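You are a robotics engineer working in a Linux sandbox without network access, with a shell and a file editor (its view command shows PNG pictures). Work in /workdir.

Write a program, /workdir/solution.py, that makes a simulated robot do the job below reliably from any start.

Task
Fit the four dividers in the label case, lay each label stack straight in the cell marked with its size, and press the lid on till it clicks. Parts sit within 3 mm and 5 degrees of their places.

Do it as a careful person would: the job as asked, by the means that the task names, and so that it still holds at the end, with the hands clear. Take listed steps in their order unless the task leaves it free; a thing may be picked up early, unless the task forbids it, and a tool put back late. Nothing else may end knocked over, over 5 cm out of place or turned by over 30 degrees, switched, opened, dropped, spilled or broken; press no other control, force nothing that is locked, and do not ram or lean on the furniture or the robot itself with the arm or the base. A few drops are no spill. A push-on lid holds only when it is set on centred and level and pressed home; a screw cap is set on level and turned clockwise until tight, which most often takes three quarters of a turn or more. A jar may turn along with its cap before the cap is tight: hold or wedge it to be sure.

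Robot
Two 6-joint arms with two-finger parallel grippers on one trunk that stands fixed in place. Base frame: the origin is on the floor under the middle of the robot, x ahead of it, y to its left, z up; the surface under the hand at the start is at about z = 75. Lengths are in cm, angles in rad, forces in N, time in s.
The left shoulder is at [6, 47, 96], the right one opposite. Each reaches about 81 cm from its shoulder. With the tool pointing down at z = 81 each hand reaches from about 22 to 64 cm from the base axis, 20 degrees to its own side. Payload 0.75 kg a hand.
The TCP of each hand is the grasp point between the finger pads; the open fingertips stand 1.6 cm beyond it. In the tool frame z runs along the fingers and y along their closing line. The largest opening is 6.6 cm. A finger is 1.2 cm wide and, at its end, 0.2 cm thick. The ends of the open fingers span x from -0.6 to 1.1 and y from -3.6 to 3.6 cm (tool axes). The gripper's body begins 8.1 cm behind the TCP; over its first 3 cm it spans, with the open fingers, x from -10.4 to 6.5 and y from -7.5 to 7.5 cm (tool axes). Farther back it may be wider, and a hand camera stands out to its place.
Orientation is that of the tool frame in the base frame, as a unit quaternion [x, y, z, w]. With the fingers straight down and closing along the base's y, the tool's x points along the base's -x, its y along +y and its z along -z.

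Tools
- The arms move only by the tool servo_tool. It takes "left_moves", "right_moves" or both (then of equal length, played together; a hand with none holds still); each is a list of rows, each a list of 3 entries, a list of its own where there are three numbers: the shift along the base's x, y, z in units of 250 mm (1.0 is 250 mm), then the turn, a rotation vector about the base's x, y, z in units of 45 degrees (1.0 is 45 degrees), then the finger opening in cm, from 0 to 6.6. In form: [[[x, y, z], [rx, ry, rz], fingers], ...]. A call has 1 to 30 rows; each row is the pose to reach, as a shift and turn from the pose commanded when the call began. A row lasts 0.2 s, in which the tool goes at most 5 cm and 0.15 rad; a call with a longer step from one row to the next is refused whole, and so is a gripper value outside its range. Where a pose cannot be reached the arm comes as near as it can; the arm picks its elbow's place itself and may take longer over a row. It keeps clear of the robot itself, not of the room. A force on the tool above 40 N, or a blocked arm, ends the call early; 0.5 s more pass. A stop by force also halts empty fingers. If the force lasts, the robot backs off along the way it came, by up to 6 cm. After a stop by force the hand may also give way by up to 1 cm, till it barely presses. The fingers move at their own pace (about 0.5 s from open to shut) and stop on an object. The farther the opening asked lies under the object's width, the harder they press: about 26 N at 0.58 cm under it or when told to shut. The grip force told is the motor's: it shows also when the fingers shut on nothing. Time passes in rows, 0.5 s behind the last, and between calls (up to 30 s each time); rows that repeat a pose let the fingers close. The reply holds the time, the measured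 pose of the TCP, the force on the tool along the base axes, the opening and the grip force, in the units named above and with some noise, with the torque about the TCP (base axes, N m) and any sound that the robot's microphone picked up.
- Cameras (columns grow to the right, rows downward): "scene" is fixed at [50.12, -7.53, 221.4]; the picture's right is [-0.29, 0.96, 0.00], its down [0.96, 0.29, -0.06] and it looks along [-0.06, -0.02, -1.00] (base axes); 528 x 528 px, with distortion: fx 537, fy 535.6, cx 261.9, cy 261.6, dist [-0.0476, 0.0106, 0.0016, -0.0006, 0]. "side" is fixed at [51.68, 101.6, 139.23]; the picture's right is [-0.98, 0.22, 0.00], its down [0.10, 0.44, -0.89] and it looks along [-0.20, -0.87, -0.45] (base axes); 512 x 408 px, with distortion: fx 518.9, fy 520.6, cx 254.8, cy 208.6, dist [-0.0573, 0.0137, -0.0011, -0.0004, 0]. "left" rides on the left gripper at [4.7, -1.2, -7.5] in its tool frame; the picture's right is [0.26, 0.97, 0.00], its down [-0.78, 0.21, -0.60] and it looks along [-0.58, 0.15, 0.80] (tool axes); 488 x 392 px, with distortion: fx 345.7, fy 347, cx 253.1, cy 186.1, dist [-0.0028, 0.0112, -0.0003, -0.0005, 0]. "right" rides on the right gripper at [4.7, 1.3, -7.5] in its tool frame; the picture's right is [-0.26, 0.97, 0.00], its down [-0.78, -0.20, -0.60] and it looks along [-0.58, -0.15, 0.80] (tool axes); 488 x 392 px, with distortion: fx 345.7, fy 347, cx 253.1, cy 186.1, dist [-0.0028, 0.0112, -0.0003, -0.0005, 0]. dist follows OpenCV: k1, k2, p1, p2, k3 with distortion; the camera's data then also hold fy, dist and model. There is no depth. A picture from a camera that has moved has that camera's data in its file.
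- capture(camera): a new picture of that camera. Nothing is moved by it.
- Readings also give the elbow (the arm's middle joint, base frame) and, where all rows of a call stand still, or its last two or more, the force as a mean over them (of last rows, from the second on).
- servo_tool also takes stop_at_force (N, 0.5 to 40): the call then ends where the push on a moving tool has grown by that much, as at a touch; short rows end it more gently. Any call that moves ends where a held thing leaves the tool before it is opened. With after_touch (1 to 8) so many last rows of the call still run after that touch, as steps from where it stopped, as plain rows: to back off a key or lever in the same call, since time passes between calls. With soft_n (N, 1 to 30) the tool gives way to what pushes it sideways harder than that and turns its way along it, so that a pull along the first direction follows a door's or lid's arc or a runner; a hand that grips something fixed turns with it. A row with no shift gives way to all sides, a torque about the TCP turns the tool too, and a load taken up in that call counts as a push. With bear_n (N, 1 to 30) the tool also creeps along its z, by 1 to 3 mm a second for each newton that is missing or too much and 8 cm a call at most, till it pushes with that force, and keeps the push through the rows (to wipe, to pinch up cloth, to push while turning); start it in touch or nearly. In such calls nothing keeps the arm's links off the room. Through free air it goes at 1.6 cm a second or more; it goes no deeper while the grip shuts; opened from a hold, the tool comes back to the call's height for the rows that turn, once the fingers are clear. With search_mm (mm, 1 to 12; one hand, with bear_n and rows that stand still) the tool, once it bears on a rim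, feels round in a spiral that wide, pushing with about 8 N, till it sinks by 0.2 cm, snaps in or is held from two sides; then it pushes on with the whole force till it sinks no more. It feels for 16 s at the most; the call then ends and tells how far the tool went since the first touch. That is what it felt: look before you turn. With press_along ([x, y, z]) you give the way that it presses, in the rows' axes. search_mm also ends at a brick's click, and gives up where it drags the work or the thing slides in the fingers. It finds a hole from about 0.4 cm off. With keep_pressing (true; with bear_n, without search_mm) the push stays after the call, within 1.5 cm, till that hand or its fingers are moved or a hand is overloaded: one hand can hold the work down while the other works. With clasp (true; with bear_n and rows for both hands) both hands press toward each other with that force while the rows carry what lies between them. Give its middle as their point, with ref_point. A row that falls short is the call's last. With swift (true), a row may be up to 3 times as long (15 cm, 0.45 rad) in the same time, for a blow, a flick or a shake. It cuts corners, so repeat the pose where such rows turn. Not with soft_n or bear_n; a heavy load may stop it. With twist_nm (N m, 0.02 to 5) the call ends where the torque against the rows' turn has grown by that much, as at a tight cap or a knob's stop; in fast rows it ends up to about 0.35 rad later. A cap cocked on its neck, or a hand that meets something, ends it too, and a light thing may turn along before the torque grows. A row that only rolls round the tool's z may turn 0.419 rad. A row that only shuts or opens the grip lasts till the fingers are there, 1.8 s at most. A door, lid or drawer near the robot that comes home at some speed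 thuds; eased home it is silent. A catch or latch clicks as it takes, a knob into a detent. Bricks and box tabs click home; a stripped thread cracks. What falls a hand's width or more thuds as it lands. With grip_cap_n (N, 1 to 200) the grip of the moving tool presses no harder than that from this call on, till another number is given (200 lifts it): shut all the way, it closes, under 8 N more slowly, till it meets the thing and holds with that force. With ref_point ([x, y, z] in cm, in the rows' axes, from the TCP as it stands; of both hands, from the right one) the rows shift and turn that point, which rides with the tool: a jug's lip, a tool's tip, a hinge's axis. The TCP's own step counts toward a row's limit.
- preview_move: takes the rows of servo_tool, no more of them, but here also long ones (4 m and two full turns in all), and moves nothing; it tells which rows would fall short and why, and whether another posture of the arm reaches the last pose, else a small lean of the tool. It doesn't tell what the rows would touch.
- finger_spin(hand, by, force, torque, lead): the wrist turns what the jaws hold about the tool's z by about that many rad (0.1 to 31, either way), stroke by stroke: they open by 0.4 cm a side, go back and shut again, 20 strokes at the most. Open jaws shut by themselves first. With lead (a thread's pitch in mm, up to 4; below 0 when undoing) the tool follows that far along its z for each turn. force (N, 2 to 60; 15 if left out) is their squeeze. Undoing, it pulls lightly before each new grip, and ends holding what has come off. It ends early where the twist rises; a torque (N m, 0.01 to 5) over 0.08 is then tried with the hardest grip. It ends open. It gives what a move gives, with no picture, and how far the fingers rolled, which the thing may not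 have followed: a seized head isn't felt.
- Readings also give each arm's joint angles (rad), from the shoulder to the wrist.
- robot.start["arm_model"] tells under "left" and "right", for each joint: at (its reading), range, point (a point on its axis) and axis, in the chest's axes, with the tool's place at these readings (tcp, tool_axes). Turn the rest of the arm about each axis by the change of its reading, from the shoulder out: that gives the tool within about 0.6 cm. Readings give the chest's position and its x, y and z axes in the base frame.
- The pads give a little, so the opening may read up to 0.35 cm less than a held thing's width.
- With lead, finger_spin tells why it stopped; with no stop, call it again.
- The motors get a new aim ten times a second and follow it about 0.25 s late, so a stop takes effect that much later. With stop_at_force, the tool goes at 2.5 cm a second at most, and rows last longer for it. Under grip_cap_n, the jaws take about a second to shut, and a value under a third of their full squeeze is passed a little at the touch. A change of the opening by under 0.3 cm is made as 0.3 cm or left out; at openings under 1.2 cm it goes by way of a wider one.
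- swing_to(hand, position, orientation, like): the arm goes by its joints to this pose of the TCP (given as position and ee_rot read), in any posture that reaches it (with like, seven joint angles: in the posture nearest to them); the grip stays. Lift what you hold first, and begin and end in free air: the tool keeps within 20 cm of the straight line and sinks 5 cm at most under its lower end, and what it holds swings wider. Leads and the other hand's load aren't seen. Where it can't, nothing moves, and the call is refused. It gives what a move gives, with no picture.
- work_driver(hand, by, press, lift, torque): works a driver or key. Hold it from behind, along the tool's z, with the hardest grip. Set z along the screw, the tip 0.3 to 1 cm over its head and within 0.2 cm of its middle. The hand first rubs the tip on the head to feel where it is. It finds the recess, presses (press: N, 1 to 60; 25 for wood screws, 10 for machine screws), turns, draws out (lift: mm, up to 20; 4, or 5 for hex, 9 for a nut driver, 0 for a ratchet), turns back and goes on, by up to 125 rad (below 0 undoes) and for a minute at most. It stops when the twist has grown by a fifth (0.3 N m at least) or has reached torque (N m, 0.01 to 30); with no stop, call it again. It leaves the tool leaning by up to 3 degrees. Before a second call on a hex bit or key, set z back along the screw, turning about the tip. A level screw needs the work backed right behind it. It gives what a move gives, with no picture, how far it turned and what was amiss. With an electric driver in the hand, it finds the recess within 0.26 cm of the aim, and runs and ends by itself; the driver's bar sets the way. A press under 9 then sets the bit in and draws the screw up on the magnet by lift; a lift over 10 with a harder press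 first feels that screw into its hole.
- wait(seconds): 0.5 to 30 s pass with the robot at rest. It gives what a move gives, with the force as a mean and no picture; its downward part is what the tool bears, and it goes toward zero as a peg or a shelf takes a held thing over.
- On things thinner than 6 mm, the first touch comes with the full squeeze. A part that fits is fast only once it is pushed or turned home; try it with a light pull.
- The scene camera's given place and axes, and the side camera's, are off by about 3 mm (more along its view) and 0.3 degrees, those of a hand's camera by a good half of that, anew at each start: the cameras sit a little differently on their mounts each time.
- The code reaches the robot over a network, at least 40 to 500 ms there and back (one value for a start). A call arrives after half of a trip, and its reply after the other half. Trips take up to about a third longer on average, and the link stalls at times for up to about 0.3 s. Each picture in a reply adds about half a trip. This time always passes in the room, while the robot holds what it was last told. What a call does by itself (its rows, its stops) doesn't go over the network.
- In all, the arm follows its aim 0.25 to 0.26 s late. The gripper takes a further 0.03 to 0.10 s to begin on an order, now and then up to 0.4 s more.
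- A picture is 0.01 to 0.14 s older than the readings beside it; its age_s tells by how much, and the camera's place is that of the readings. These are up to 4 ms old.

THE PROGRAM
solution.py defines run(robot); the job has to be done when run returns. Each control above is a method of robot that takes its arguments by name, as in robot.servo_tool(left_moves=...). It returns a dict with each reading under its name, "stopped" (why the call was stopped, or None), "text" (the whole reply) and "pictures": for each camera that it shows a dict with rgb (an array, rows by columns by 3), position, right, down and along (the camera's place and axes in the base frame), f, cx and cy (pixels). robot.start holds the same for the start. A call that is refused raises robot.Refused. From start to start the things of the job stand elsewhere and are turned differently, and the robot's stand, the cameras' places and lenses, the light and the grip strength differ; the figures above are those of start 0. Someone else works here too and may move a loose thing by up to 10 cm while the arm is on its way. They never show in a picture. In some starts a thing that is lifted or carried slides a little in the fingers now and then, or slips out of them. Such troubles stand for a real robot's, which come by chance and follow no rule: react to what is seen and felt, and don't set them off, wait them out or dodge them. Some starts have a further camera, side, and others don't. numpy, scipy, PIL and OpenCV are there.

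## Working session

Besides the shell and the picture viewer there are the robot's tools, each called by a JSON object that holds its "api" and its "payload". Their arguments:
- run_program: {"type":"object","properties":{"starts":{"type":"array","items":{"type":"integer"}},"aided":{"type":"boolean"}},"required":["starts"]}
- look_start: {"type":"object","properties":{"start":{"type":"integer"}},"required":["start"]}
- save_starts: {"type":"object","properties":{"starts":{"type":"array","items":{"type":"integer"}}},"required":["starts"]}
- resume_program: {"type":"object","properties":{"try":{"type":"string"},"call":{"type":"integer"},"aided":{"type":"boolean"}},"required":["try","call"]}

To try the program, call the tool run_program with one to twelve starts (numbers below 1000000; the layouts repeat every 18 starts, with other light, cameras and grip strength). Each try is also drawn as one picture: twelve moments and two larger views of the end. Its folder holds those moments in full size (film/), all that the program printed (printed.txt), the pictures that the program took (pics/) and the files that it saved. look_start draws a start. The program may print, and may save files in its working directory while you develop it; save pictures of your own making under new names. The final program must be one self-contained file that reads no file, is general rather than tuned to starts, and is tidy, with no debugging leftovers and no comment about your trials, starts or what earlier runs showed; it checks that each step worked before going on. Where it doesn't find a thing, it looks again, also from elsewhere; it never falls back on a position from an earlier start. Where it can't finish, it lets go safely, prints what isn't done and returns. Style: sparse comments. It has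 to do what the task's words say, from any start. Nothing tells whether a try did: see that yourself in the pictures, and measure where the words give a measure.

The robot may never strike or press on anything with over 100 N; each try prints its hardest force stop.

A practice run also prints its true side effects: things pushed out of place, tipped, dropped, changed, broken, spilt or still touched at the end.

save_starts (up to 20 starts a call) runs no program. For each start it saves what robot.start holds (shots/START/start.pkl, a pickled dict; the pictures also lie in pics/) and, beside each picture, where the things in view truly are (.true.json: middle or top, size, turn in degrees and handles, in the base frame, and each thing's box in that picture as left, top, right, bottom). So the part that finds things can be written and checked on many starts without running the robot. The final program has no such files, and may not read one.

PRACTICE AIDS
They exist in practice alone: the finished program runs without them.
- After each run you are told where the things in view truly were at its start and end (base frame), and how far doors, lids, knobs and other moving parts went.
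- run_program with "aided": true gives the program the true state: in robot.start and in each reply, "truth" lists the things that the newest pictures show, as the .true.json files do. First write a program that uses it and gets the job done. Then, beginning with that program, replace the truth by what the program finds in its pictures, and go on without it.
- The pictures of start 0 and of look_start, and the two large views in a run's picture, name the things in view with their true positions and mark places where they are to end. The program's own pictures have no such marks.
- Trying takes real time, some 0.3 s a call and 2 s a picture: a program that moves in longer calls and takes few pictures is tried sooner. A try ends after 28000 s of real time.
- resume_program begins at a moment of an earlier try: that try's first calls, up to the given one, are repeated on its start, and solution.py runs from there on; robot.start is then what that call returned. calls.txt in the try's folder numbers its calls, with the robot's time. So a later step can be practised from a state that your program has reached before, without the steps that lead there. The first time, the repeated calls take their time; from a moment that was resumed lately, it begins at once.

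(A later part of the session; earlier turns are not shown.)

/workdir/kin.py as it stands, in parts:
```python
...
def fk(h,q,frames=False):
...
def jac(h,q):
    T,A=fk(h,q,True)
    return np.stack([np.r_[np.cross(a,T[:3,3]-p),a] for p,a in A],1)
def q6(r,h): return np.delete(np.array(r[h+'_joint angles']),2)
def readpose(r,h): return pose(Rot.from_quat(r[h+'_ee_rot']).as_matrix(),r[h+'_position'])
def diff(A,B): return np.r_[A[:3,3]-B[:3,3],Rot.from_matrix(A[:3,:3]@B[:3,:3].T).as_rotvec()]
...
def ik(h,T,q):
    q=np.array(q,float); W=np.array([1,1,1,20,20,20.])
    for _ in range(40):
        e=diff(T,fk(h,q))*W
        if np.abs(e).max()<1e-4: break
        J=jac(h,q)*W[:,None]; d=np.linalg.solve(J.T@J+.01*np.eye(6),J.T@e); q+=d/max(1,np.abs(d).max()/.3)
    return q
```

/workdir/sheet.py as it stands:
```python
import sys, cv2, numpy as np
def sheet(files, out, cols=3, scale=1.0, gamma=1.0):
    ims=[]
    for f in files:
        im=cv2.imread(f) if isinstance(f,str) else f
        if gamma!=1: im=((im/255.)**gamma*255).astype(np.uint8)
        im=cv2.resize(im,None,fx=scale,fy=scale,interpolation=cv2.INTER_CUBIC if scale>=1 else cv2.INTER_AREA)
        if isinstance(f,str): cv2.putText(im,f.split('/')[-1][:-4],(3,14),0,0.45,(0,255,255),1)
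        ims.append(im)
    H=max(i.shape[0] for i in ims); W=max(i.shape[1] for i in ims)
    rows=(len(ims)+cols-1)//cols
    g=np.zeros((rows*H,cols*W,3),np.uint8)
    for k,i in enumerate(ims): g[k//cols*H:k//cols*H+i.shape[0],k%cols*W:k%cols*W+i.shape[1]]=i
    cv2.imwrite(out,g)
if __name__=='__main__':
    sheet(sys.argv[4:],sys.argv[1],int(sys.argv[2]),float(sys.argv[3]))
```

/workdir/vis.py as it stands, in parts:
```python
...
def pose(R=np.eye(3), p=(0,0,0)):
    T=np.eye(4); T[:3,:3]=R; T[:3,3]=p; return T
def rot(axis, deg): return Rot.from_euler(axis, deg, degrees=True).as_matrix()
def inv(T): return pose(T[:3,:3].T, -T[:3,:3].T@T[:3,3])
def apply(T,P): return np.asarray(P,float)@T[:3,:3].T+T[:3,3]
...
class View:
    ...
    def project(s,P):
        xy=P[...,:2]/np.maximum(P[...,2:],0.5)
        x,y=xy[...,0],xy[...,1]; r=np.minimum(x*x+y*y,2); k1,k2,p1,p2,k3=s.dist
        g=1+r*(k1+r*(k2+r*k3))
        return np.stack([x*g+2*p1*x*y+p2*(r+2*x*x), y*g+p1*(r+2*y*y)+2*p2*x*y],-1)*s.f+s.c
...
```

View /workdir/viz/a.png

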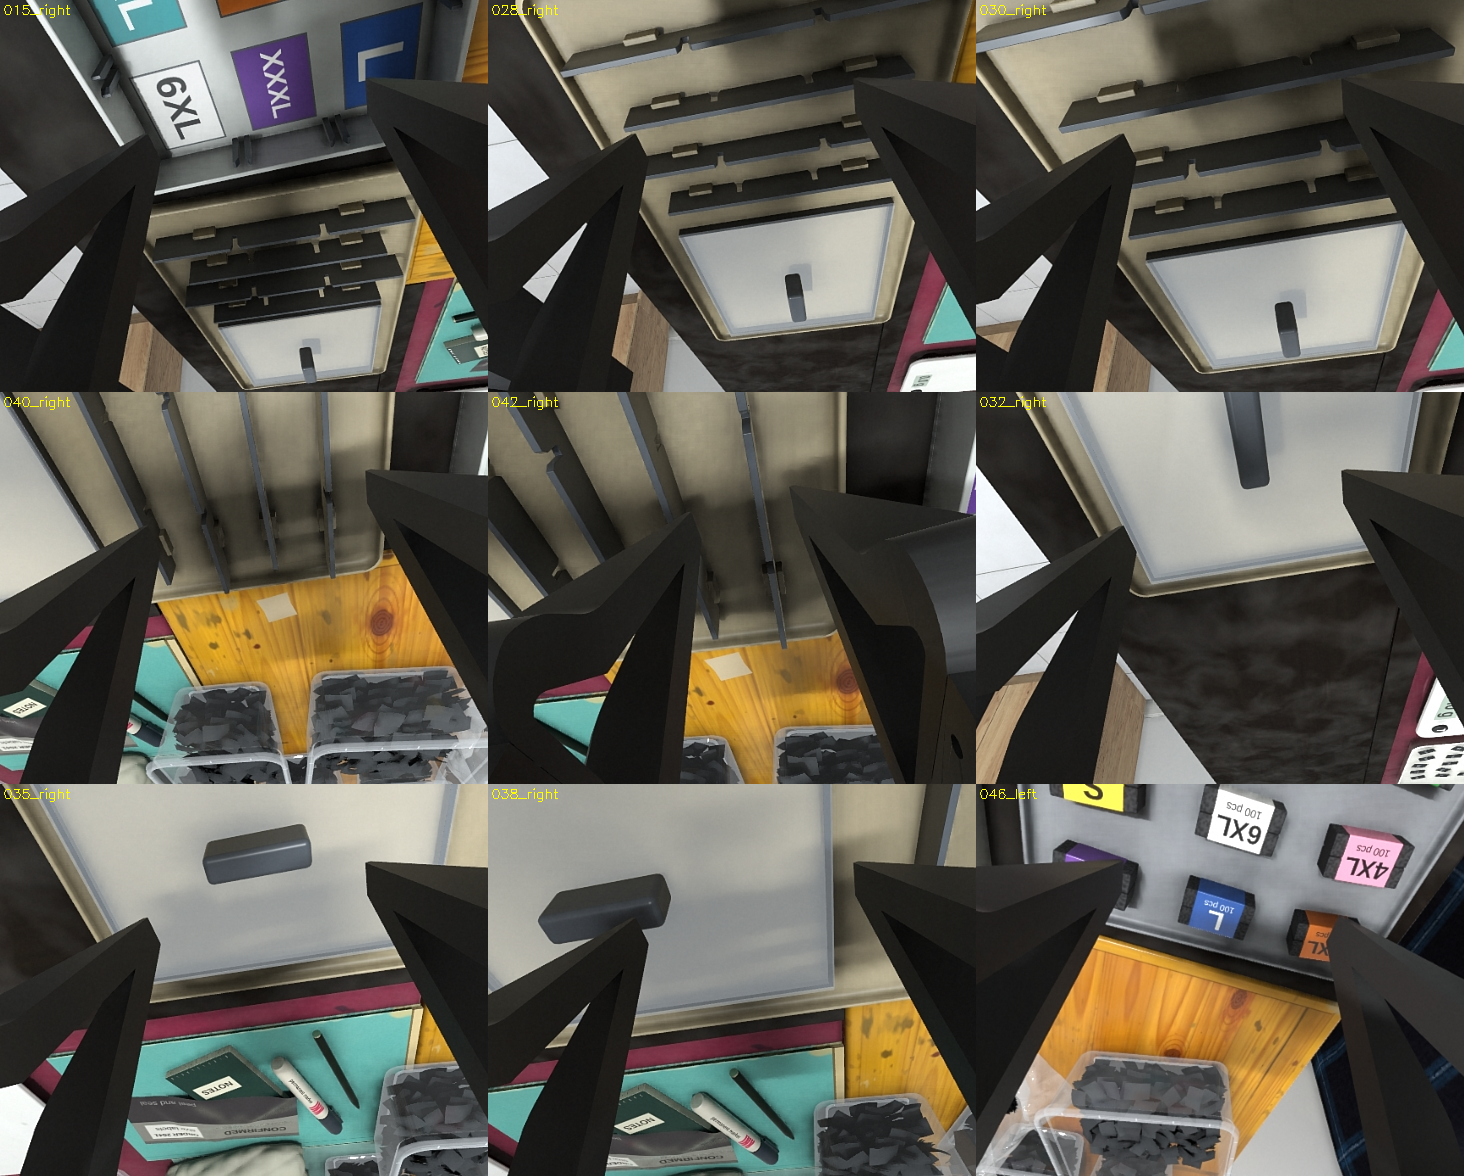

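```bash
cd /workdir && cat > solution.py <<'EOF'
import sys; sys.path.insert(0,'/workdir')
import numpy as np, pickle, time
from kin import *
DOWN=np.diag([-1.,1,-1])
def ori(yaw,a): return rot('z',yaw)@rot('y',a)@DOWN
def run(robot):
    s=robot.start; H=('left','right')
    cmd={h:pose(DOWN,s[h+'_position']) for h in H}; qc={h:ik(h,cmd[h],q6(s,h)) for h in H}; log=[]
    def send(paths,tag):
        kw={}
        n=max(len(p) for p in paths.values())
        for h,p in paths.items():
            p=p+[p[-1]]*(n-len(p))
            kw[h+'_moves']=[[list(diff(T,cmd[h])[:3]/25),list(diff(T,cmd[h])[3:]/(np.pi/4)),2.0] for T in p]
            for T in p: qc[h]=ik(h,T,qc[h])
            cmd[h]=p[-1]
        r=robot.servo_tool(**kw)
        if r['stopped']: print(tag,r['stopped'])
        log.append((tag,{h:qc[h].copy() for h in H},{h:cmd[h].copy() for h in H},{k:v for k,v in r.items() if k!='pictures'}))
        return r
    def line(h,T,hold):
        d=diff(T,cmd[h]); n=int(max(1,np.ceil(np.linalg.norm(d[:3])/4),np.ceil(np.linalg.norm(d[3:])/.14)))
        return [pose(Rot.from_rotvec(d[3:]*k/n).as_matrix()@cmd[h][:3,:3],cmd[h][:3,3]+d[:3]*k/n) for k in list(range(1,n+1))+[n]*hold]
    send({h:[cmd[h]]*3 for h in H},'start')
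    A=np.array([30,60,70,120,80,120])/1000
    poses=[((35,22,88),(90,35),(35,-22,88),(-90,35)),((48,12,88),(90,35),(48,-12,88),(-90,35)),((40,40,88),(90,20),(40,-40,88),(-90,20)),((45,30,88),(135,25),(45,-30,88),(-135,25))]
    for k,(pl,ol,pr,orr) in enumerate(poses):
        send({'left':line('left',pose(ori(*ol),pl),2),'right':line('right',pose(ori(*orr),pr),2)},('go',k))
        q0={h:qc[h].copy() for h in H}
        sg=np.array([1,1,-1,1,1,1])
        seq=[1,1,-1,-1,-.8,-.6,-.4,-.2,0,.2,.4,.45,.5,.3,.1,-.1,-.3,-.5,-.5] if k<2 else [1,-1,-.6,-.2,.2,.6,0,-.6]
        for f in seq:
            send({h:line(h,fk(h,q0[h]+f*sg*A),2) for h in H},('step',k,f))
    pickle.dump(({k:v for k,v in s.items() if k not in('pictures','truth')},log),open('log.pkl','wb'))
    print(log[-1][3]['text'])
EOF
```

```text
(no output)
```

{"api": "run_program", "payload": {"starts": [2,6], "aided": true}}

```text
start 2: the program ran to its end; ended at 87 s after 59 calls; force stops 0; side effects: none; picture: runs/005_start2/film.png
truly, at the start (base frame, cm): label case middle [36.3, -11.4, 76.5], turned -91.0 degrees; long divider middle [33.3, -27.2, 76.4], turned 4.0 degrees; short divider middle [33.6, -30.7, 76.4], turned 4.0 degrees; long divider middle [33.9, -34.2, 76.4], turned 4.0 degrees; short divider middle [34.2, -37.7, 76.4], turned 4.0 degrees; label stack middle [34.9, 5.5, 76.5], turned -88.0 degrees; label stack middle [29.5, 22.0, 76.5], turned -95.0 degrees; label stack middle [41.4, 13.6, 76.5], turned -94.0 degrees; label stack middle [28.8, 5.9, 76.5], turned -99.0 degrees; label stack middle [41.7, 21.7, 76.5], turned -85.0 degrees; label stack middle [41.0, 5.3, 76.5], turned -96.0 degrees; label stack middle [35.6, 21.8, 76.5], turned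 -86.0 degrees; label stack middle [29.2, 13.8, 76.5], turned -88.0 degrees; label stack middle [35.3, 13.7, 76.5], turned -93.0 degrees; case lid middle [35.2, -51.3, 77.0], turned -86.0 degrees; label stack tray middle [35.3, 13.7, 75.6], turned -92.0 degrees
truly, at the end (base frame, cm): label case middle [36.3, -11.4, 76.5], turned -91.0 degrees; long divider middle [33.3, -27.2, 76.4], turned 4.0 degrees; short divider middle [33.6, -30.7, 76.4], turned 4.0 degrees; long divider middle [33.9, -34.2, 76.4], turned 4.0 degrees; short divider middle [34.2, -37.7, 76.4], turned 4.0 degrees; label stack middle [34.9, 5.5, 76.5], turned -88.0 degrees; label stack middle [29.5, 22.0, 76.5], turned -95.0 degrees; label stack middle [41.4, 13.6, 76.5], turned -94.0 degrees; label stack middle [28.8, 5.9, 76.5], turned -99.0 degrees; label stack middle [41.7, 21.7, 76.5], turned -85.0 degrees; label stack middle [41.0, 5.3, 76.5], turned -96.0 degrees; label stack middle [35.6, 21.8, 76.5], turned -86.0 degrees; label stack middle [29.2, 13.8, 76.5], turned -88.0 degrees; label stack middle [35.3, 13.7, 76.5], turned -93.0 degrees; case lid middle [35.2, -51.3, 77.0], turned -86.0 degrees; divider tray middle [34.6, -43.0, 75.6], turned -86.0 degrees
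time: 86.9
left_position: [44.91, 31.71, 88.0]
left_ee_rot: [0.883, -0.42, 0.204, 0.043]
left_force: [4.4, -0.9, -2.1]
left_mean force: [4.89, -1.19, -1.59]
left_wrist_torque: [-0.03, 0.11, -0.02]
left_finger_gap: 2.0
left_grip_force: 0.1
left_joint angles: [0.309, 0.152, 0.0, 2.084, 0.276, 0.524, 2.349]
left_elbow: [15.92, 43.8, 124.79]
right_position: [44.74, -31.75, 87.98]
right_ee_rot: [0.884, 0.42, 0.201, -0.046]
right_force: [5.6, 1.9, -0.6]
right_mean force: [4.82, 1.47, -1.1]
right_wrist_torque: [0.0, 0.15, 0.0]
right_finger_gap: 2.0
right_grip_force: 0.0
right_joint angles: [0.307, 0.15, 0.0, 2.086, 0.284, 0.532, 2.34]
right_elbow: [15.91, -43.9, 124.79]
left joints allow a turn about the tool's z of: [5.411, -0.698]
right joints allow a turn about the tool's z of: [0.698, -5.411]
chest position: [0.02, 0.0, 96.0]
chest axes: [[1.0, 0.0, 0.0], [0.0, 1.0, 0.0], [0.0, 0.0, 1.0]]

start 6: the program ran to its end; ended at 86 s after 59 calls; force stops 0; side effects: none; picture: runs/005_start6/film.png
truly, at the start (base frame, cm): label case middle [41.8, -1.1, 76.5], turned -91.0 degrees; long divider middle [46.5, -17.1, 76.4], turned -3.0 degrees; short divider middle [46.3, -20.6, 76.4], turned -3.0 degrees; long divider middle [46.1, -24.1, 76.4], turned -3.0 degrees; short divider middle [45.9, -27.6, 76.4], turned -3.0 degrees; label stack middle [42.9, 16.0, 76.5], turned -91.0 degrees; label stack middle [38.3, 32.8, 76.5], turned -98.0 degrees; label stack middle [49.7, 23.8, 76.5], turned -97.0 degrees; label stack middle [36.8, 16.7, 76.5], turned -101.0 degrees; label stack middle [50.5, 31.9, 76.5], turned -88.0 degrees; label stack middle [49.0, 15.5, 76.5], turned -99.0 degrees; label stack middle [44.4, 32.3, 76.5], turned -88.0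 degrees; label stack middle [37.6, 24.6, 76.5], turned -90.0 degrees; label stack middle [43.6, 24.2, 76.5], turned -95.0 degrees; case lid middle [45.1, -41.2, 77.0], turned -93.0 degrees; label stack tray middle [43.6, 24.2, 75.6], turned -95.0 degrees
truly, at the end (base frame, cm): label case middle [41.8, -1.1, 76.5], turned -91.0 degrees; long divider middle [46.5, -17.1, 76.4], turned -3.0 degrees; short divider middle [46.3, -20.6, 76.4], turned -3.0 degrees; long divider middle [46.1, -24.1, 76.4], turned -3.0 degrees; short divider middle [45.9, -27.6, 76.4], turned -3.0 degrees; label stack middle [42.9, 16.0, 76.5], turned -91.0 degrees; label stack middle [38.3, 32.8, 76.5], turned -98.0 degrees; label stack middle [49.7, 23.8, 76.5], turned -97.0 degrees; label stack middle [36.8, 16.7, 76.5], turned -101.0 degrees; label stack middle [50.5, 31.9, 76.5], turned -88.0 degrees; label stack middle [49.0, 15.5, 76.5], turned -99.0 degrees; label stack middle [44.4, 32.3, 76.5], turned -88.0 degrees; label stack middle [37.6, 24.6, 76.5], turned -90.0 degrees; label stack middle [43.6, 24.2, 76.5], turned -95.0 degrees; case lid middle [45.1, -41.2, 77.0], turned -93.0 degrees; divider tray middle [45.6, -32.9, 75.6], turned -93.0 degrees
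time: 86.2
left_position: [44.85, 31.85, 88.15]
left_ee_rot: [0.883, -0.423, 0.2, 0.045]
left_force: [3.7, -0.9, -1.5]
left_mean force: [4.05, -1.22, -1.58]
left_wrist_torque: [-0.02, 0.11, 0.04]
left_finger_gap: 2.03
left_grip_force: 0.0
left_joint angles: [0.304, 0.15, 0.0, 2.079, 0.281, 0.543, 2.337]
left_elbow: [15.91, 43.89, 124.8]
right_position: [44.92, -31.74, 88.35]
right_ee_rot: [0.884, 0.419, 0.203, -0.042]
right_force: [4.7, 1.4, -0.3]
right_mean force: [4.36, 1.55, -1.46]
right_wrist_torque: [0.03, 0.1, 0.01]
right_finger_gap: 2.03
right_grip_force: 0.0
right_joint angles: [0.309, 0.145, 0.0, 2.077, 0.269, 0.539, 2.358]
right_elbow: [15.8, -43.88, 124.81]
left joints allow a turn about the tool's z of: [5.411, -0.698]
right joints allow a turn about the tool's z of: [0.698, -5.411]
chest position: [0.02, 0.02, 96.0]
chest axes: [[1.0, 0.0, 0.0], [0.0, 1.0, 0.0], [0.0, 0.0, 1.0]]
```

```bash
cd /workdir && cat > t6.py <<'EOF'
import pickle,sys
from kin import *
import matplotlib; matplotlib.use('Agg'); import matplotlib.pyplot as plt
np.set_printoptions(precision=1,suppress=True,linewidth=160)
fig,ax=plt.subplots(4,6,figsize=(18,11))
for n,(st,h) in enumerate([(2,'right'),(6,'left')]):
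    s,log=pickle.load(open(f'runs/005_start{st}/log.pkl','rb'))
    for k,c in zip(range(4),'rgbk'):
        L=[l for l in log if l[0][0]=='step' and l[0][1]==k]
        qc=np.array([l[1][h] for l in L]); q=np.array([q6(l[3],h) for l in L])
        tau=np.array([(jac(h,q6(l[3],h))*np.array([.01]*3+[1]*3)[:,None]).T@np.r_[l[3][h+'_mean force'],l[3][h+'_wrist_torque']] for l in L])
        q0=(qc.max(0)+qc.min(0))/2
        for j in range(6):
            ax[2*n,j].plot((qc-q0)[:,j]*1e3,(q-q0)[:,j]*1e3,c+'.-'); ax[2*n,j].grid(True)
            ax[2*n+1,j].plot((qc-q)[:,j]*1e3,tau[:,j],c+'.'); ax[2*n+1,j].grid(True)
plt.tight_layout(); plt.savefig('viz/a.png',dpi=80)
EOF
python t6.py
```

```text
Traceback (most recent call last):
  File "/workdir/t6.py", line 3, in <module>
    import matplotlib; matplotlib.use('Agg'); import matplotlib.pyplot as plt
    ^^^^^^^^^^^^^^^^^
ModuleNotFoundError: No module named 'matplotlib'
```

View /workdir/viz/a.png

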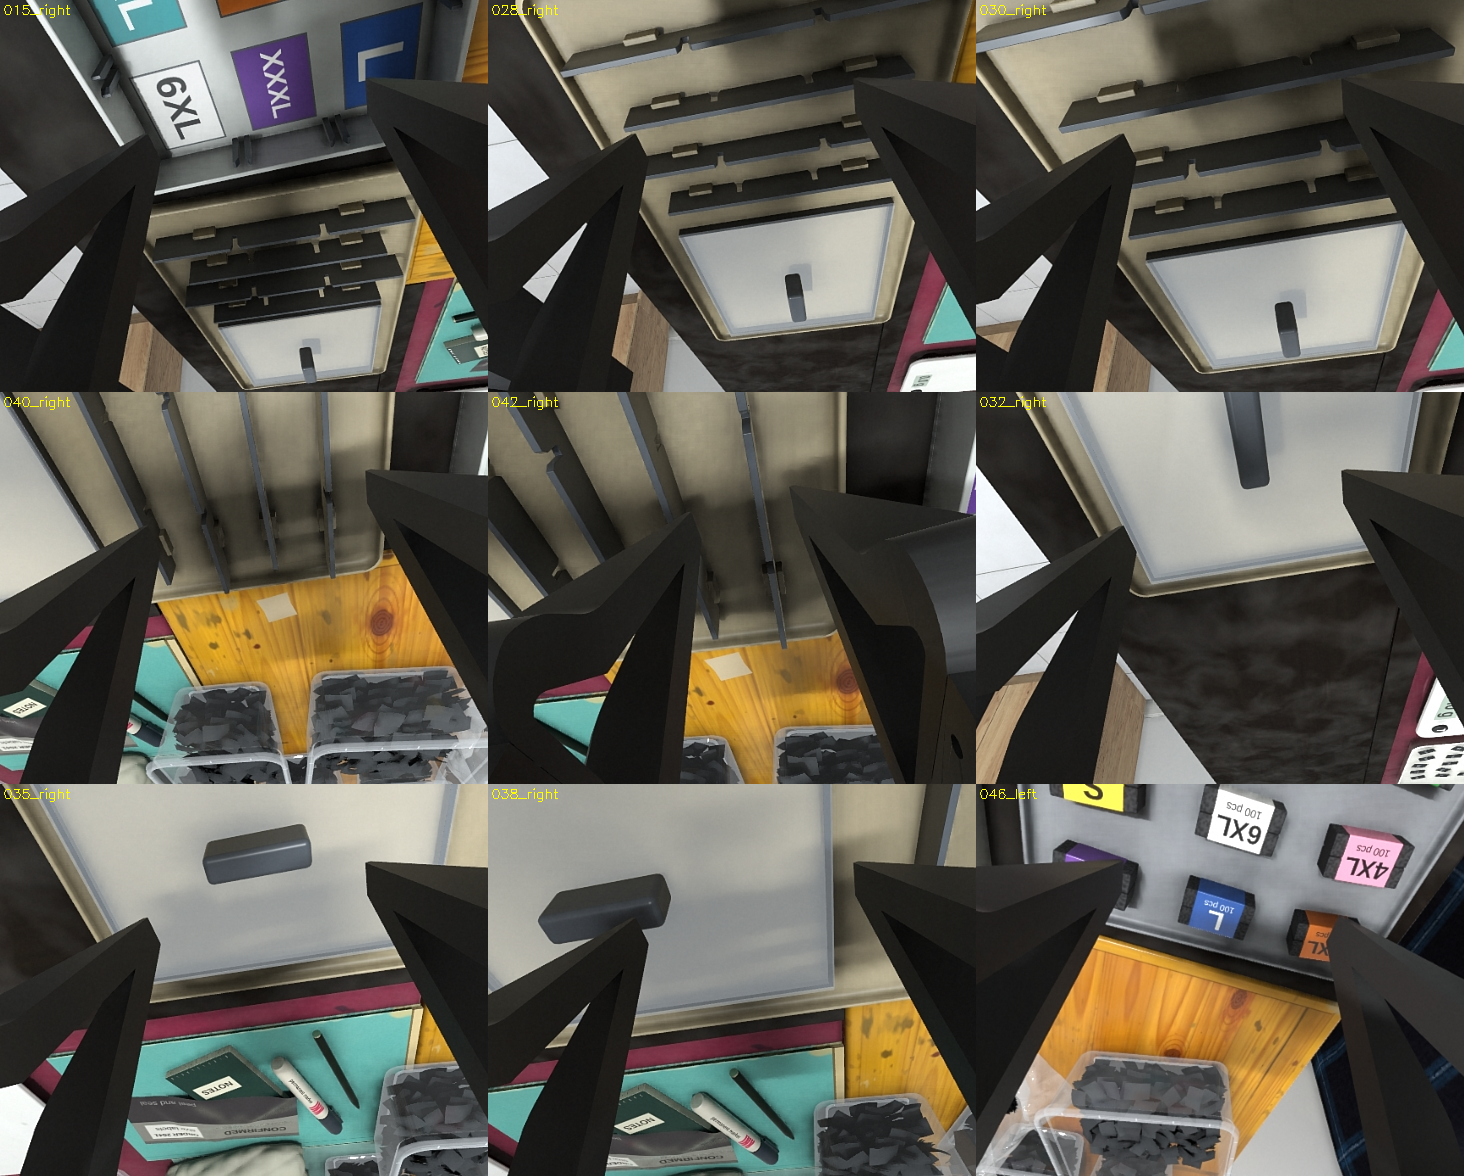

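```bash
cd /workdir && cat > plot.py <<'EOF'
import numpy as np, cv2
from sheet import sheet
C={'r':(0,0,220),'g':(0,150,0),'b':(220,0,0),'k':(0,0,0),'m':(200,0,200),'c':(180,180,0)}
def plot(series,w=240,h=200,title=''):
    im=np.full((h,w,3),255,np.uint8)
    X=np.concatenate([s[0] for s in series]); Y=np.concatenate([s[1] for s in series])
    x0,x1,y0,y1=X.min(),X.max()+1e-9,Y.min(),Y.max()+1e-9
    f=lambda x,y:(int(8+(x-x0)/(x1-x0)*(w-16)),int(h-16-(y-y0)/(y1-y0)*(h-32)))
    cv2.line(im,f(0,y0),f(0,y1),(200,200,200)); cv2.line(im,f(x0,0),f(x1,0),(200,200,200))
    for x,y,c in series:
        P=[f(a,b) for a,b in zip(x,y)]
        for k,p in enumerate(P):
            cv2.circle(im,p,2,C[c[0]],-1)
            if '-' in c and k: cv2.line(im,P[k-1],p,C[c[0]],1,cv2.LINE_AA)
    cv2.putText(im,f'{title} y {y0:.3g}..{y1:.3g}',(2,11),0,.4,(0,0,0)); cv2.putText(im,f'x {x0:.3g}..{x1:.3g}',(2,h-3),0,.4,(0,0,0))
    cv2.rectangle(im,(0,0),(w-1,h-1),(128,128,128))
    return im
EOF
cat > t6.py <<'EOF'
import pickle,sys
from kin import *
from plot import *
ims=[]
for n,(st,h) in enumerate([(2,'right'),(6,'left')]):
    s,log=pickle.load(open(f'runs/005_start{st}/log.pkl','rb'))
    A=[[] for _ in range(12)]
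    for k,c in zip(range(4),'rgbk'):
        L=[l for l in log if l[0][0]=='step' and l[0][1]==k]
        qc=np.array([l[1][h] for l in L]); q=np.array([q6(l[3],h) for l in L])
        tau=np.array([(jac(h,q6(l[3],h))*np.array([.01]*3+[1]*3)[:,None]).T@np.r_[l[3][h+'_mean force'],l[3][h+'_wrist_torque']] for l in L])
        q0=(qc.max(0)+qc.min(0))/2
        for j in range(6):
            A[j].append(((qc-q0)[:,j]*1e3,(q-q0)[:,j]*1e3,c+'-'))
            A[6+j].append(((qc-q)[:,j]*1e3,tau[:,j],c))
    ims+=[plot(a,title=f'j{i%6+1}') for i,a in enumerate(A)]
sheet(ims,'viz/a.png',6)
EOF
python t6.py
```

```text
(no output)
```

View /workdir/viz/a.png

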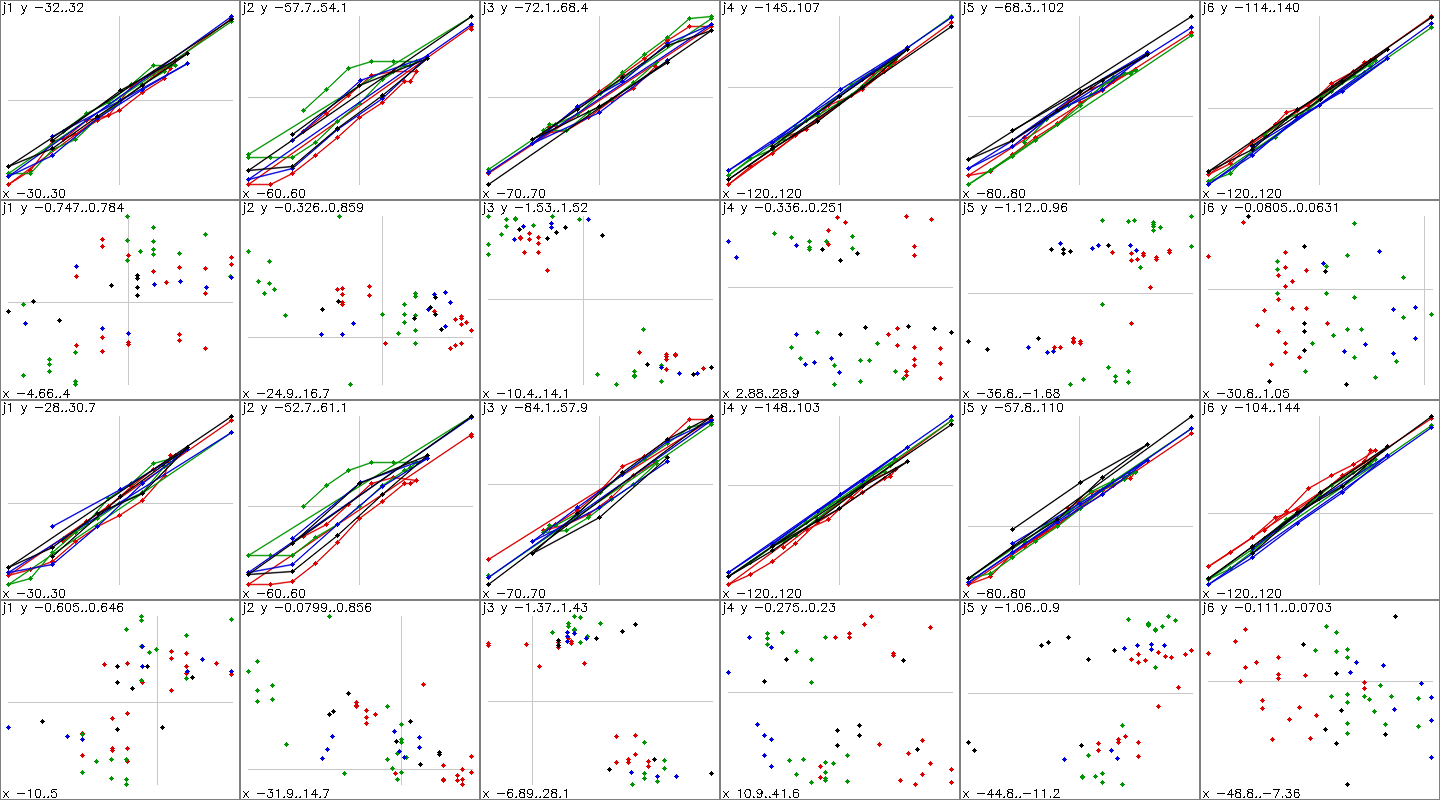

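```bash
cd /workdir && cat > t6.py <<'EOF'
import pickle,sys
from kin import *
np.set_printoptions(precision=1,suppress=True,linewidth=160)
for n,(st,h) in enumerate([(2,'right')]):
    s,log=pickle.load(open(f'runs/005_start{st}/log.pkl','rb'))
    for l in log[:42]:
        q=q6(l[3],h); T=readpose(l[3],h); q2=ik(h,T,q)
        print(l[0],(l[1][h]-q)*1e3,(q2-q)*1e3,diff(T,l[2][h])*[10,10,10,57.3,57.3,57.3],l[3]['time'])
EOF
python t6.py
```

```text
start [  0.8 -13.2  18.6  -3.  -20.9   5.8] [ 0.4 -1.9  3.  -0.4 -1.1 -0.3] [-0.3  0.2  0.1 -0.7  0.6  0.3] 1.6
('go', 0) [ -3.   12.7   8.1  24.6 -15.2 -20.8] [ 0.6 -1.6  1.1 -2.4 -0.8  5.2] [-1.1  0.1  5.4 -0.4 -0.1  0.5] 5.2
('step', 0, 1) [ -1.   14.7  -6.9  23.6  -5.2 -19.8] [-0.5 -0.7  1.5 -0.4 -0.5  0.4] [-3.6 -3.2  1.7 -0.7  0.1  0.2] 6.7
('step', 0, 1) [ -1.   12.7  -6.9  23.6  -5.2 -19.8] [-0.5 -2.6  0.4 -1.2  0.   1.5] [-3.4 -3.1  1.9 -0.7  0.1  0.2] 8.1
('step', 0, -1) [  2.   -2.3  10.1  24.6 -20.2 -20.8] [ 1.3 -1.2  0.5 -2.9  0.7  5.5] [-1.2 -1.1  0.6 -0.6  0.9  0.3] 10.0
('step', 0, -1) [  2.   -2.3  10.1  24.6 -20.2 -20.8] [ 1.2 -1.3  1.1 -2.5  0.5  4.8] [-1.3 -1.2  0.5 -0.6  0.9  0.3] 11.3
('step', 0, -0.8) [  3.    9.7  -3.9  22.6  -8.2 -13.8] [ 0.3 -2.   2.9  1.3 -2.4  2.1] [-2.4 -3.5  1.  -0.6  0.1  0.1] 12.6
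('step', 0, -0.6) [ -2.   14.7  -5.9  27.6  -9.2 -22.8] [-1.  -2.2  1.5 -0.7 -0.6  1.4] [-3.8 -3.   2.2 -0.7  0.2  0.2] 13.9
('step', 0, -0.4) [  1.   14.7  -4.9  24.6 -11.2 -23.8] [ 0.5 -1.1  0.6 -3.1 -1.1  2.5] [-3.2 -3.1  2.4 -0.7  0.3  0.1] 15.3
('step', 0, -0.2) [  2.   14.7  -5.9  27.6  -9.2 -20.8] [ 1.9 -1.2  0.6 -2.8 -0.6  3.8] [-3.4 -3.6  2.  -0.8  0.2  0.3] 16.6
('step', 0, 0) [  4.   13.7  -4.9  24.6 -14.2 -18.8] [-0.3 -1.4  0.5 -1.9  0.7  3.3] [-3.3 -4.   2.4 -0.6  0.4  0.2] 17.9
('step', 0, 0.2) [  3.   15.7  -5.9  27.6 -10.2 -17.8] [-0.5 -0.9  2.   0.2 -0.1 -0.2] [-3.3 -4.4  2.1 -0.7  0.1  0.4] 19.2
('step', 0, 0.4) [  4.   13.7  -4.9  24.6 -11.2 -21.8] [ 0.8 -1.5  1.  -2.9 -1.   2.9] [-2.9 -4.   2.2 -0.7  0.3  0.1] 20.5
('step', 0, 0.45) [  1.5  16.7  -6.4  22.6  -7.2 -18.8] [-0.4 -0.1  2.   0.3  0.6  0.6] [-3.3 -3.5  2.4 -0.6  0.2  0.1] 21.9
('step', 0, 0.5) [ -0.   12.7  -4.9  21.6  -7.2 -16.8] [ 1.2 -1.9  1.8  0.8 -2.9  1.6] [-3.  -2.4  2.1 -0.6  0.   0.2] 23.2
('step', 0, 0.3) [ -1.    0.7   6.1  16.6 -11.2 -19.8] [ 0.4 -2.2  3.2  1.1 -0.5 -1.7] [-1.8 -0.4  0.9 -0.3  0.5  0.2] 24.5
('step', 0, 0.1) [ -2.   -8.3   9.1  23.6 -20.2 -25.8] [-0.4 -2.4 -0.3 -3.5  0.   4.8] [-2.4 -0.6 -1.3 -0.7  1.3  0.4] 25.8
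('step', 0, -0.1) [  3.   -7.3   9.1  15.6 -23.2 -16.8] [ 0.6  0.2  0.7  0.3 -0.2  3.7] [-2.1 -0.6 -1.2 -0.3  1.4  0.2] 27.2
('step', 0, -0.3) [ -1.   -7.3  13.1  26.6 -22.2 -30.8] [-0.3 -0.4  1.8  1.   1.9 -3.5] [-2.2 -0.3 -0.9 -0.6  1.3  0.5] 28.5
('step', 0, -0.5) [ -0.   -7.3   9.1  14.6 -19.2 -19.8] [ 1.6 -1.9  1.4 -3.6 -1.5  2.5] [-2.   0.1 -0.9 -0.4  1.1  0.3] 29.8
('step', 0, -0.5) [ -0.   -7.3   9.1  14.6 -19.2 -19.8] [ 1.2 -2.3  2.  -3.5 -1.4  1.9] [-2.1 -0.1 -0.9 -0.4  1.1  0.3] 31.1
('go', 1) [  3.    5.1 -10.4   9.3 -10.7  -4.9] [ 0.2 -1.6  1.5 -1.2  0.1  1.9] [-3.6 -4.2 -1.3 -0.7  0.7  0.1] 33.3
('step', 1, 1) [ -0.    6.1 -10.4  15.3  -1.7  -2.9] [-1.1 -0.6  1.4  0.7  1.6 -0.3] [-2.5 -3.8 -1.7 -0.8  0.1  0.3] 34.8
('step', 1, 1) [ -0.    6.1 -10.4  13.3  -1.7  -2.9] [-0.8 -0.4  0.8 -1.5  1.7  0.4] [-2.5 -3.6 -1.6 -0.8  0.1  0.3] 36.1
('step', 1, -1) [ -2.  -21.9   3.6  12.3 -11.7  -9.9] [ 0.4 -3.5  4.  -1.2 -1.2  0.3] [ -4.   -1.7 -11.1  -1.2   1.4   0.3] 38.0
('step', 1, -1) [ -2.  -19.9   1.6  12.3 -11.7  -9.9] [ 0.2 -2.   2.1 -1.4 -0.8  0.4] [ -4.   -1.8 -10.9  -1.2   1.4   0.3] 39.4
('step', 1, -0.8) [  4.   -7.9 -10.4  10.3  -9.7   1.1] [ 0.2 -1.2  0.4  0.2  0.6 -1.8] [-4.  -4.9 -8.1 -1.   1.1  0.5] 40.7
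('step', 1, -0.6) [ 1.   4.1 -8.4 20.3 -7.7 -8.9] [ 0.2 -2.3  3.   1.4 -2.7 -0.6] [-2.9 -4.2 -1.9 -1.   0.3  0.2] 42.0
('step', 1, -0.4) [ 3.   6.1 -8.4 11.3 -7.7 -3.9] [-0.9 -1.2  3.3  0.3 -0.4  0.6] [-2.5 -4.6 -1.  -0.7  0.4  0.1] 43.3
('step', 1, -0.2) [  1.    4.1  -7.4  18.3  -7.7 -10.9] [ 0.4 -0.1 -0.5  0.5  1.6 -0.2] [-2.8 -3.6 -1.7 -0.9  0.5  0.2] 44.6
('step', 1, 0) [  1.    4.1  -3.4  23.3 -10.7 -16.9] [-0.4 -2.2  3.1  1.9 -1.8 -0.1] [-2.1 -4.2 -0.7 -1.   0.4 -0. ] 46.0
('step', 1, 0.2) [ -0.    0.1  -0.4  22.3 -15.7 -15.9] [-0.7 -0.9  0.7  0.8 -0.1 -0.4] [-2.6 -3.5 -2.  -1.1  0.7  0.3] 47.3
('step', 1, 0.4) [  1.    3.1  -5.4  15.3 -11.7  -6.9] [-0.2 -2.9  3.1 -0.1 -1.7 -0.1] [-3.  -3.7 -1.  -0.8  0.4  0.4] 48.6
('step', 1, 0.45) [ 0.5  6.1 -8.9 19.3 -7.7 -9.9] [ 0.3 -3.1  2.8 -2.1 -2.8  2.2] [-2.9 -4.3 -0.9 -1.1  0.2  0.2] 49.9
('step', 1, 0.5) [  2.    6.1  -7.4  18.3  -6.7 -12.9] [ 0.1 -0.9  1.   0.4  0.6  0.6] [-2.1 -4.2 -0.7 -0.9  0.4 -0. ] 51.3
('step', 1, 0.3) [ -4.   -5.9   6.6  10.3 -15.7 -13.9] [ 0.6 -0.7 -0.5 -3.3  1.5  5.3] [-3.3  0.6 -1.9 -0.7  1.   0.3] 52.6
('step', 1, 0.1) [ -3.  -17.9   5.6   8.3 -14.7 -13.9] [-0.1 -1.5  2.5 -3.4 -1.4  3.8] [-3.8 -0.8 -9.  -1.   1.6  0.1] 53.9
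('step', 1, -0.1) [ -2.  -24.9   8.6  12.3 -18.7 -10.9] [-0.1 -1.6  2.7  0.4 -1.8  1.5] [ -4.   -1.2 -11.8  -1.1   1.8   0.4] 55.2
('step', 1, -0.3) [ -4.  -22.9   8.6  14.3 -20.7 -20.9] [ 0.1 -1.1  1.  -2.5 -0.5  3.2] [ -4.6  -0.6 -10.9  -1.3   2.    0.1] 56.6
('step', 1, -0.5) [ -3.  -20.9   5.6  17.3 -13.7 -20.9] [-0.4 -1.1  1.1 -1.5  2.2  2.4] [ -3.8  -1.8 -10.9  -1.3   1.8  -0. ] 57.9
('step', 1, -0.5) [ -3.  -20.9   5.6  17.3 -13.7 -20.9] [-0.6 -1.4  1.3 -1.5  2.4  2.3] [ -3.8  -1.9 -10.8  -1.3   1.8  -0. ] 59.2
('go', 2) [ -5.   -9.3   7.5   6.9 -10.3 -13.4] [ 0.5 -1.6  3.1 -0.1 -1.8  1.5] [-1.3  1.2 -1.8 -0.2  0.9 -0.1] 61.8
```

```bash
cd /workdir && cat > t7.py <<'EOF'
import pickle,cv2,numpy as np
from sheet import sheet
ims=[]
for st,idx in((2,(0,1)),(6,(0,2)),(13,(0,3))):
    tr,log=pickle.load(open(f'runs/004_start{st}/log.pkl','rb'))
    L=[l for l in log if l[0]=='tray']
    ims+=[L[i][2]['rgb'][:,:,::-1].copy() for i in idx]
sheet([ims[i] for i in(0,2,4,1,3,5)],'viz/a.png',3)
EOF
python t7.py
```

```text
(no output)
```

View /workdir/viz/a.png

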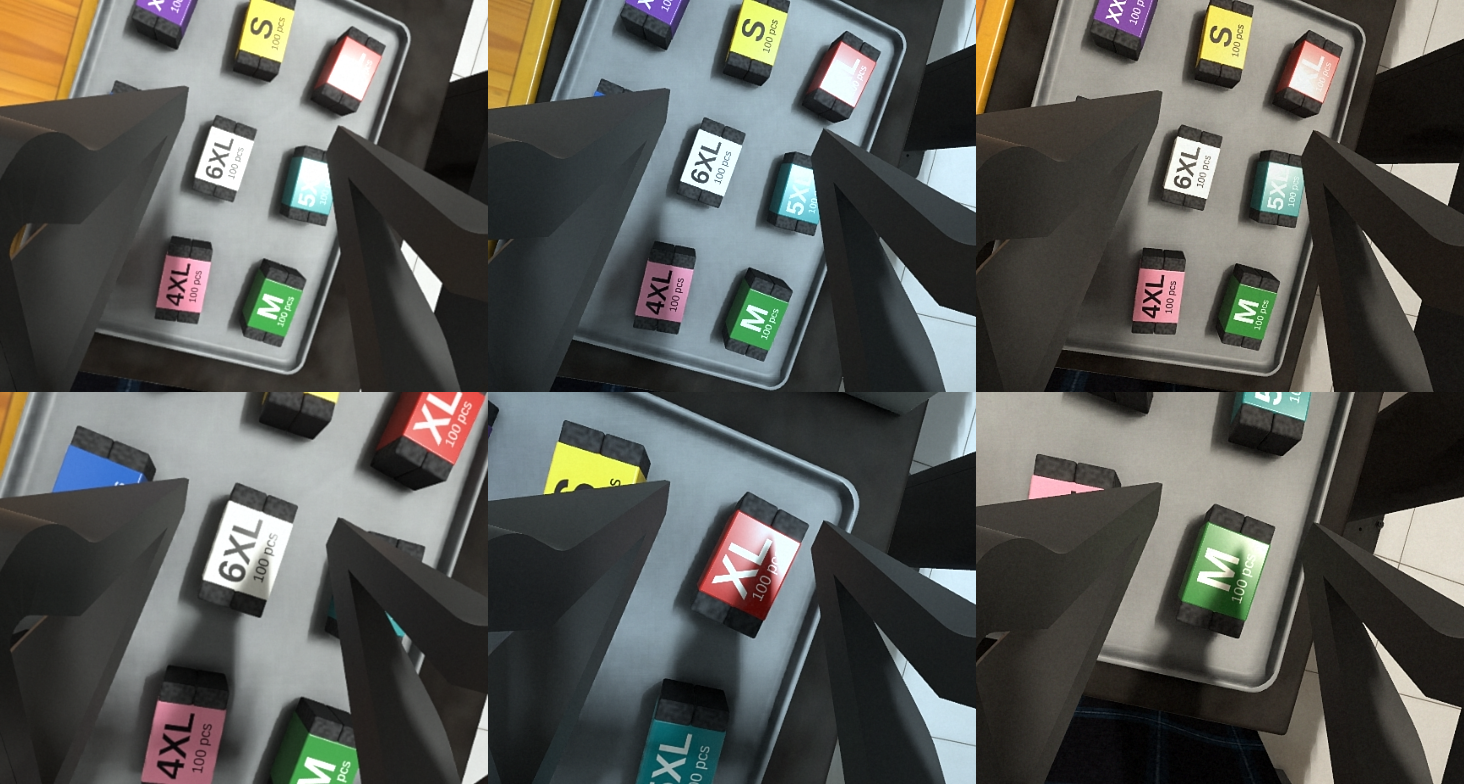

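```bash
cd /workdir && cat > t8.py <<'EOF'
import pickle,cv2,numpy as np
from sheet import sheet
from vis import *
ims=[]
for st in (0,3,5,7,9,12,14,16):
    s=pickle.load(open(f'shots/{st}/start.pkl','rb'))
    v=View(s['pictures']['scene'])
    x,y=np.meshgrid(np.arange(22,68,1/6),np.arange(-74,46,1/6),indexing='ij')
    uv=v.project(apply(inv(v.T),np.stack([x,y,x*0+77],-1)))
    ims.append(np.clip(cv2.remap(v.rgb,uv.astype(np.float32),None,cv2.INTER_CUBIC),0,255).astype(np.uint8)[:,:,::-1].copy())
sheet(ims,'viz/a.png',2)
import json
for st in range(18):
    t=json.load(open(f'shots/{st}/pics/000_scene.true.json'))['things']; g=lambda n:[(x['centre'][:2],x['yaw']) for x in t if x['name']==n]
    s=pickle.load(open(f'shots/{st}/start.pkl','rb'))
    print(st,g('label case'),g('long divider')[:1],g('case lid'),g('label stack tray'),np.round(s['pictures']['scene']['position']),round(s['pictures']['scene']['f']),'side' in s['pictures'])
EOF
python t8.py
```

```text
0 [([46.7, -11.6], -89.0)] [([42.6, -27.8], 2.0)] [([43.4, -51.9], -88.0)] [([43.8, 14.5], -90.0)] [ 50.  -8. 221.] 537 True
1 [([42.0, -5.1], -89.0)] [([40.5, -21.4], -1.0)] [([40.1, -45.5], -91.0)] [] [ 61. -21. 182.] 474 True
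2 [([36.3, -11.4], -91.0)] [([33.3, -27.2], 4.0)] [([35.2, -51.3], -86.0)] [([35.3, 13.7], -92.0)] [ 46. -18. 186.] 466 True
3 [([43.6, -15.9], -96.0)] [([43.8, -32.1], 0.0)] [([43.8, -56.2], -90.0)] [([42.5, 9.5], -87.0)] [ 34. -44. 187.] 434 True
4 [([52.3, -11.8], -94.0)] [([50.7, -26.8], -1.0)] [([50.4, -50.9], -91.0)] [([48.5, 14.0], -87.0)] [ 51.  -8. 187.] 392 True
5 [([50.5, -6.0], -90.0)] [([51.2, -20.6], -1.0)] [([50.9, -44.7], -91.0)] [([50.6, 18.7], -92.0)] [ 48.  -4. 186.] 425 True
6 [([41.8, -1.1], -91.0)] [([46.5, -17.1], -3.0)] [([45.1, -41.2], -93.0)] [([43.6, 24.2], -95.0)] [ 46. -10. 188.] 431 True
7 [([50.5, -15.3], -86.0)] [([49.1, -30.8], 1.0)] [([49.6, -54.9], -89.0)] [([48.8, 9.5], -90.0)] [ 54.  -6. 186.] 385 True
8 [([42.8, -6.0], -88.0)] [([39.5, -21.7], -3.0)] [([38.4, -45.7], -93.0)] [([39.0, 19.0], -93.0)] [ 53.  -9. 185.] 437 True
9 [([48.1, -23.0], -88.0)] [([45.5, -38.3], -2.0)] [([44.5, -62.4], -92.0)] [([42.3, 4.6], -88.0)] [ 47. -23. 225.] 578 True
10 [([45.4, -16.1], -89.0)] [([46.1, -32.0], -1.0)] [([45.6, -56.1], -91.0)] [([41.7, 10.0], -90.0)] [ 32. -32. 189.] 422 True
11 [([50.0, -11.8], -96.0)] [([49.4, -28.3], 1.0)] [([49.9, -52.4], -89.0)] [([50.0, 13.9], -94.0)] [ 59. -47. 182.] 396 True
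12 [([41.6, -11.7], -88.0)] [([39.5, -27.2], 1.0)] [([39.8, -51.3], -89.0)] [([40.3, 13.1], -89.0)] [ 66. -34. 216.] 602 True
13 [([37.9, -6.8], -96.0)] [([37.6, -23.0], 2.0)] [([38.4, -47.1], -88.0)] [([37.1, 20.0], -89.0)] [  1. -25. 185.] 423 True
14 [([52.0, -10.1], -88.0)] [([47.4, -27.3], 5.0)] [([49.5, -51.3], -85.0)] [([48.5, 14.5], -94.0)] [ 72. -34. 181.] 438 True
15 [([32.2, -1.0], -91.0)] [([35.4, -16.1], 2.0)] [([36.0, -40.2], -88.0)] [] [  9.  18. 184.] 510 True
16 [([53.3, -11.3], -91.0)] [([52.7, -26.2], 0.0)] [([52.7, -50.3], -90.0)] [([55.8, 14.3], -95.0)] [ 34.  -7. 185.] 412 True
17 [([45.5, -21.4], -93.0)] [([46.3, -38.2], -7.0)] [([43.3, -62.1], -97.0)] [([44.5, 4.8], -94.0)] [ 53. -53. 185.] 385 True
```

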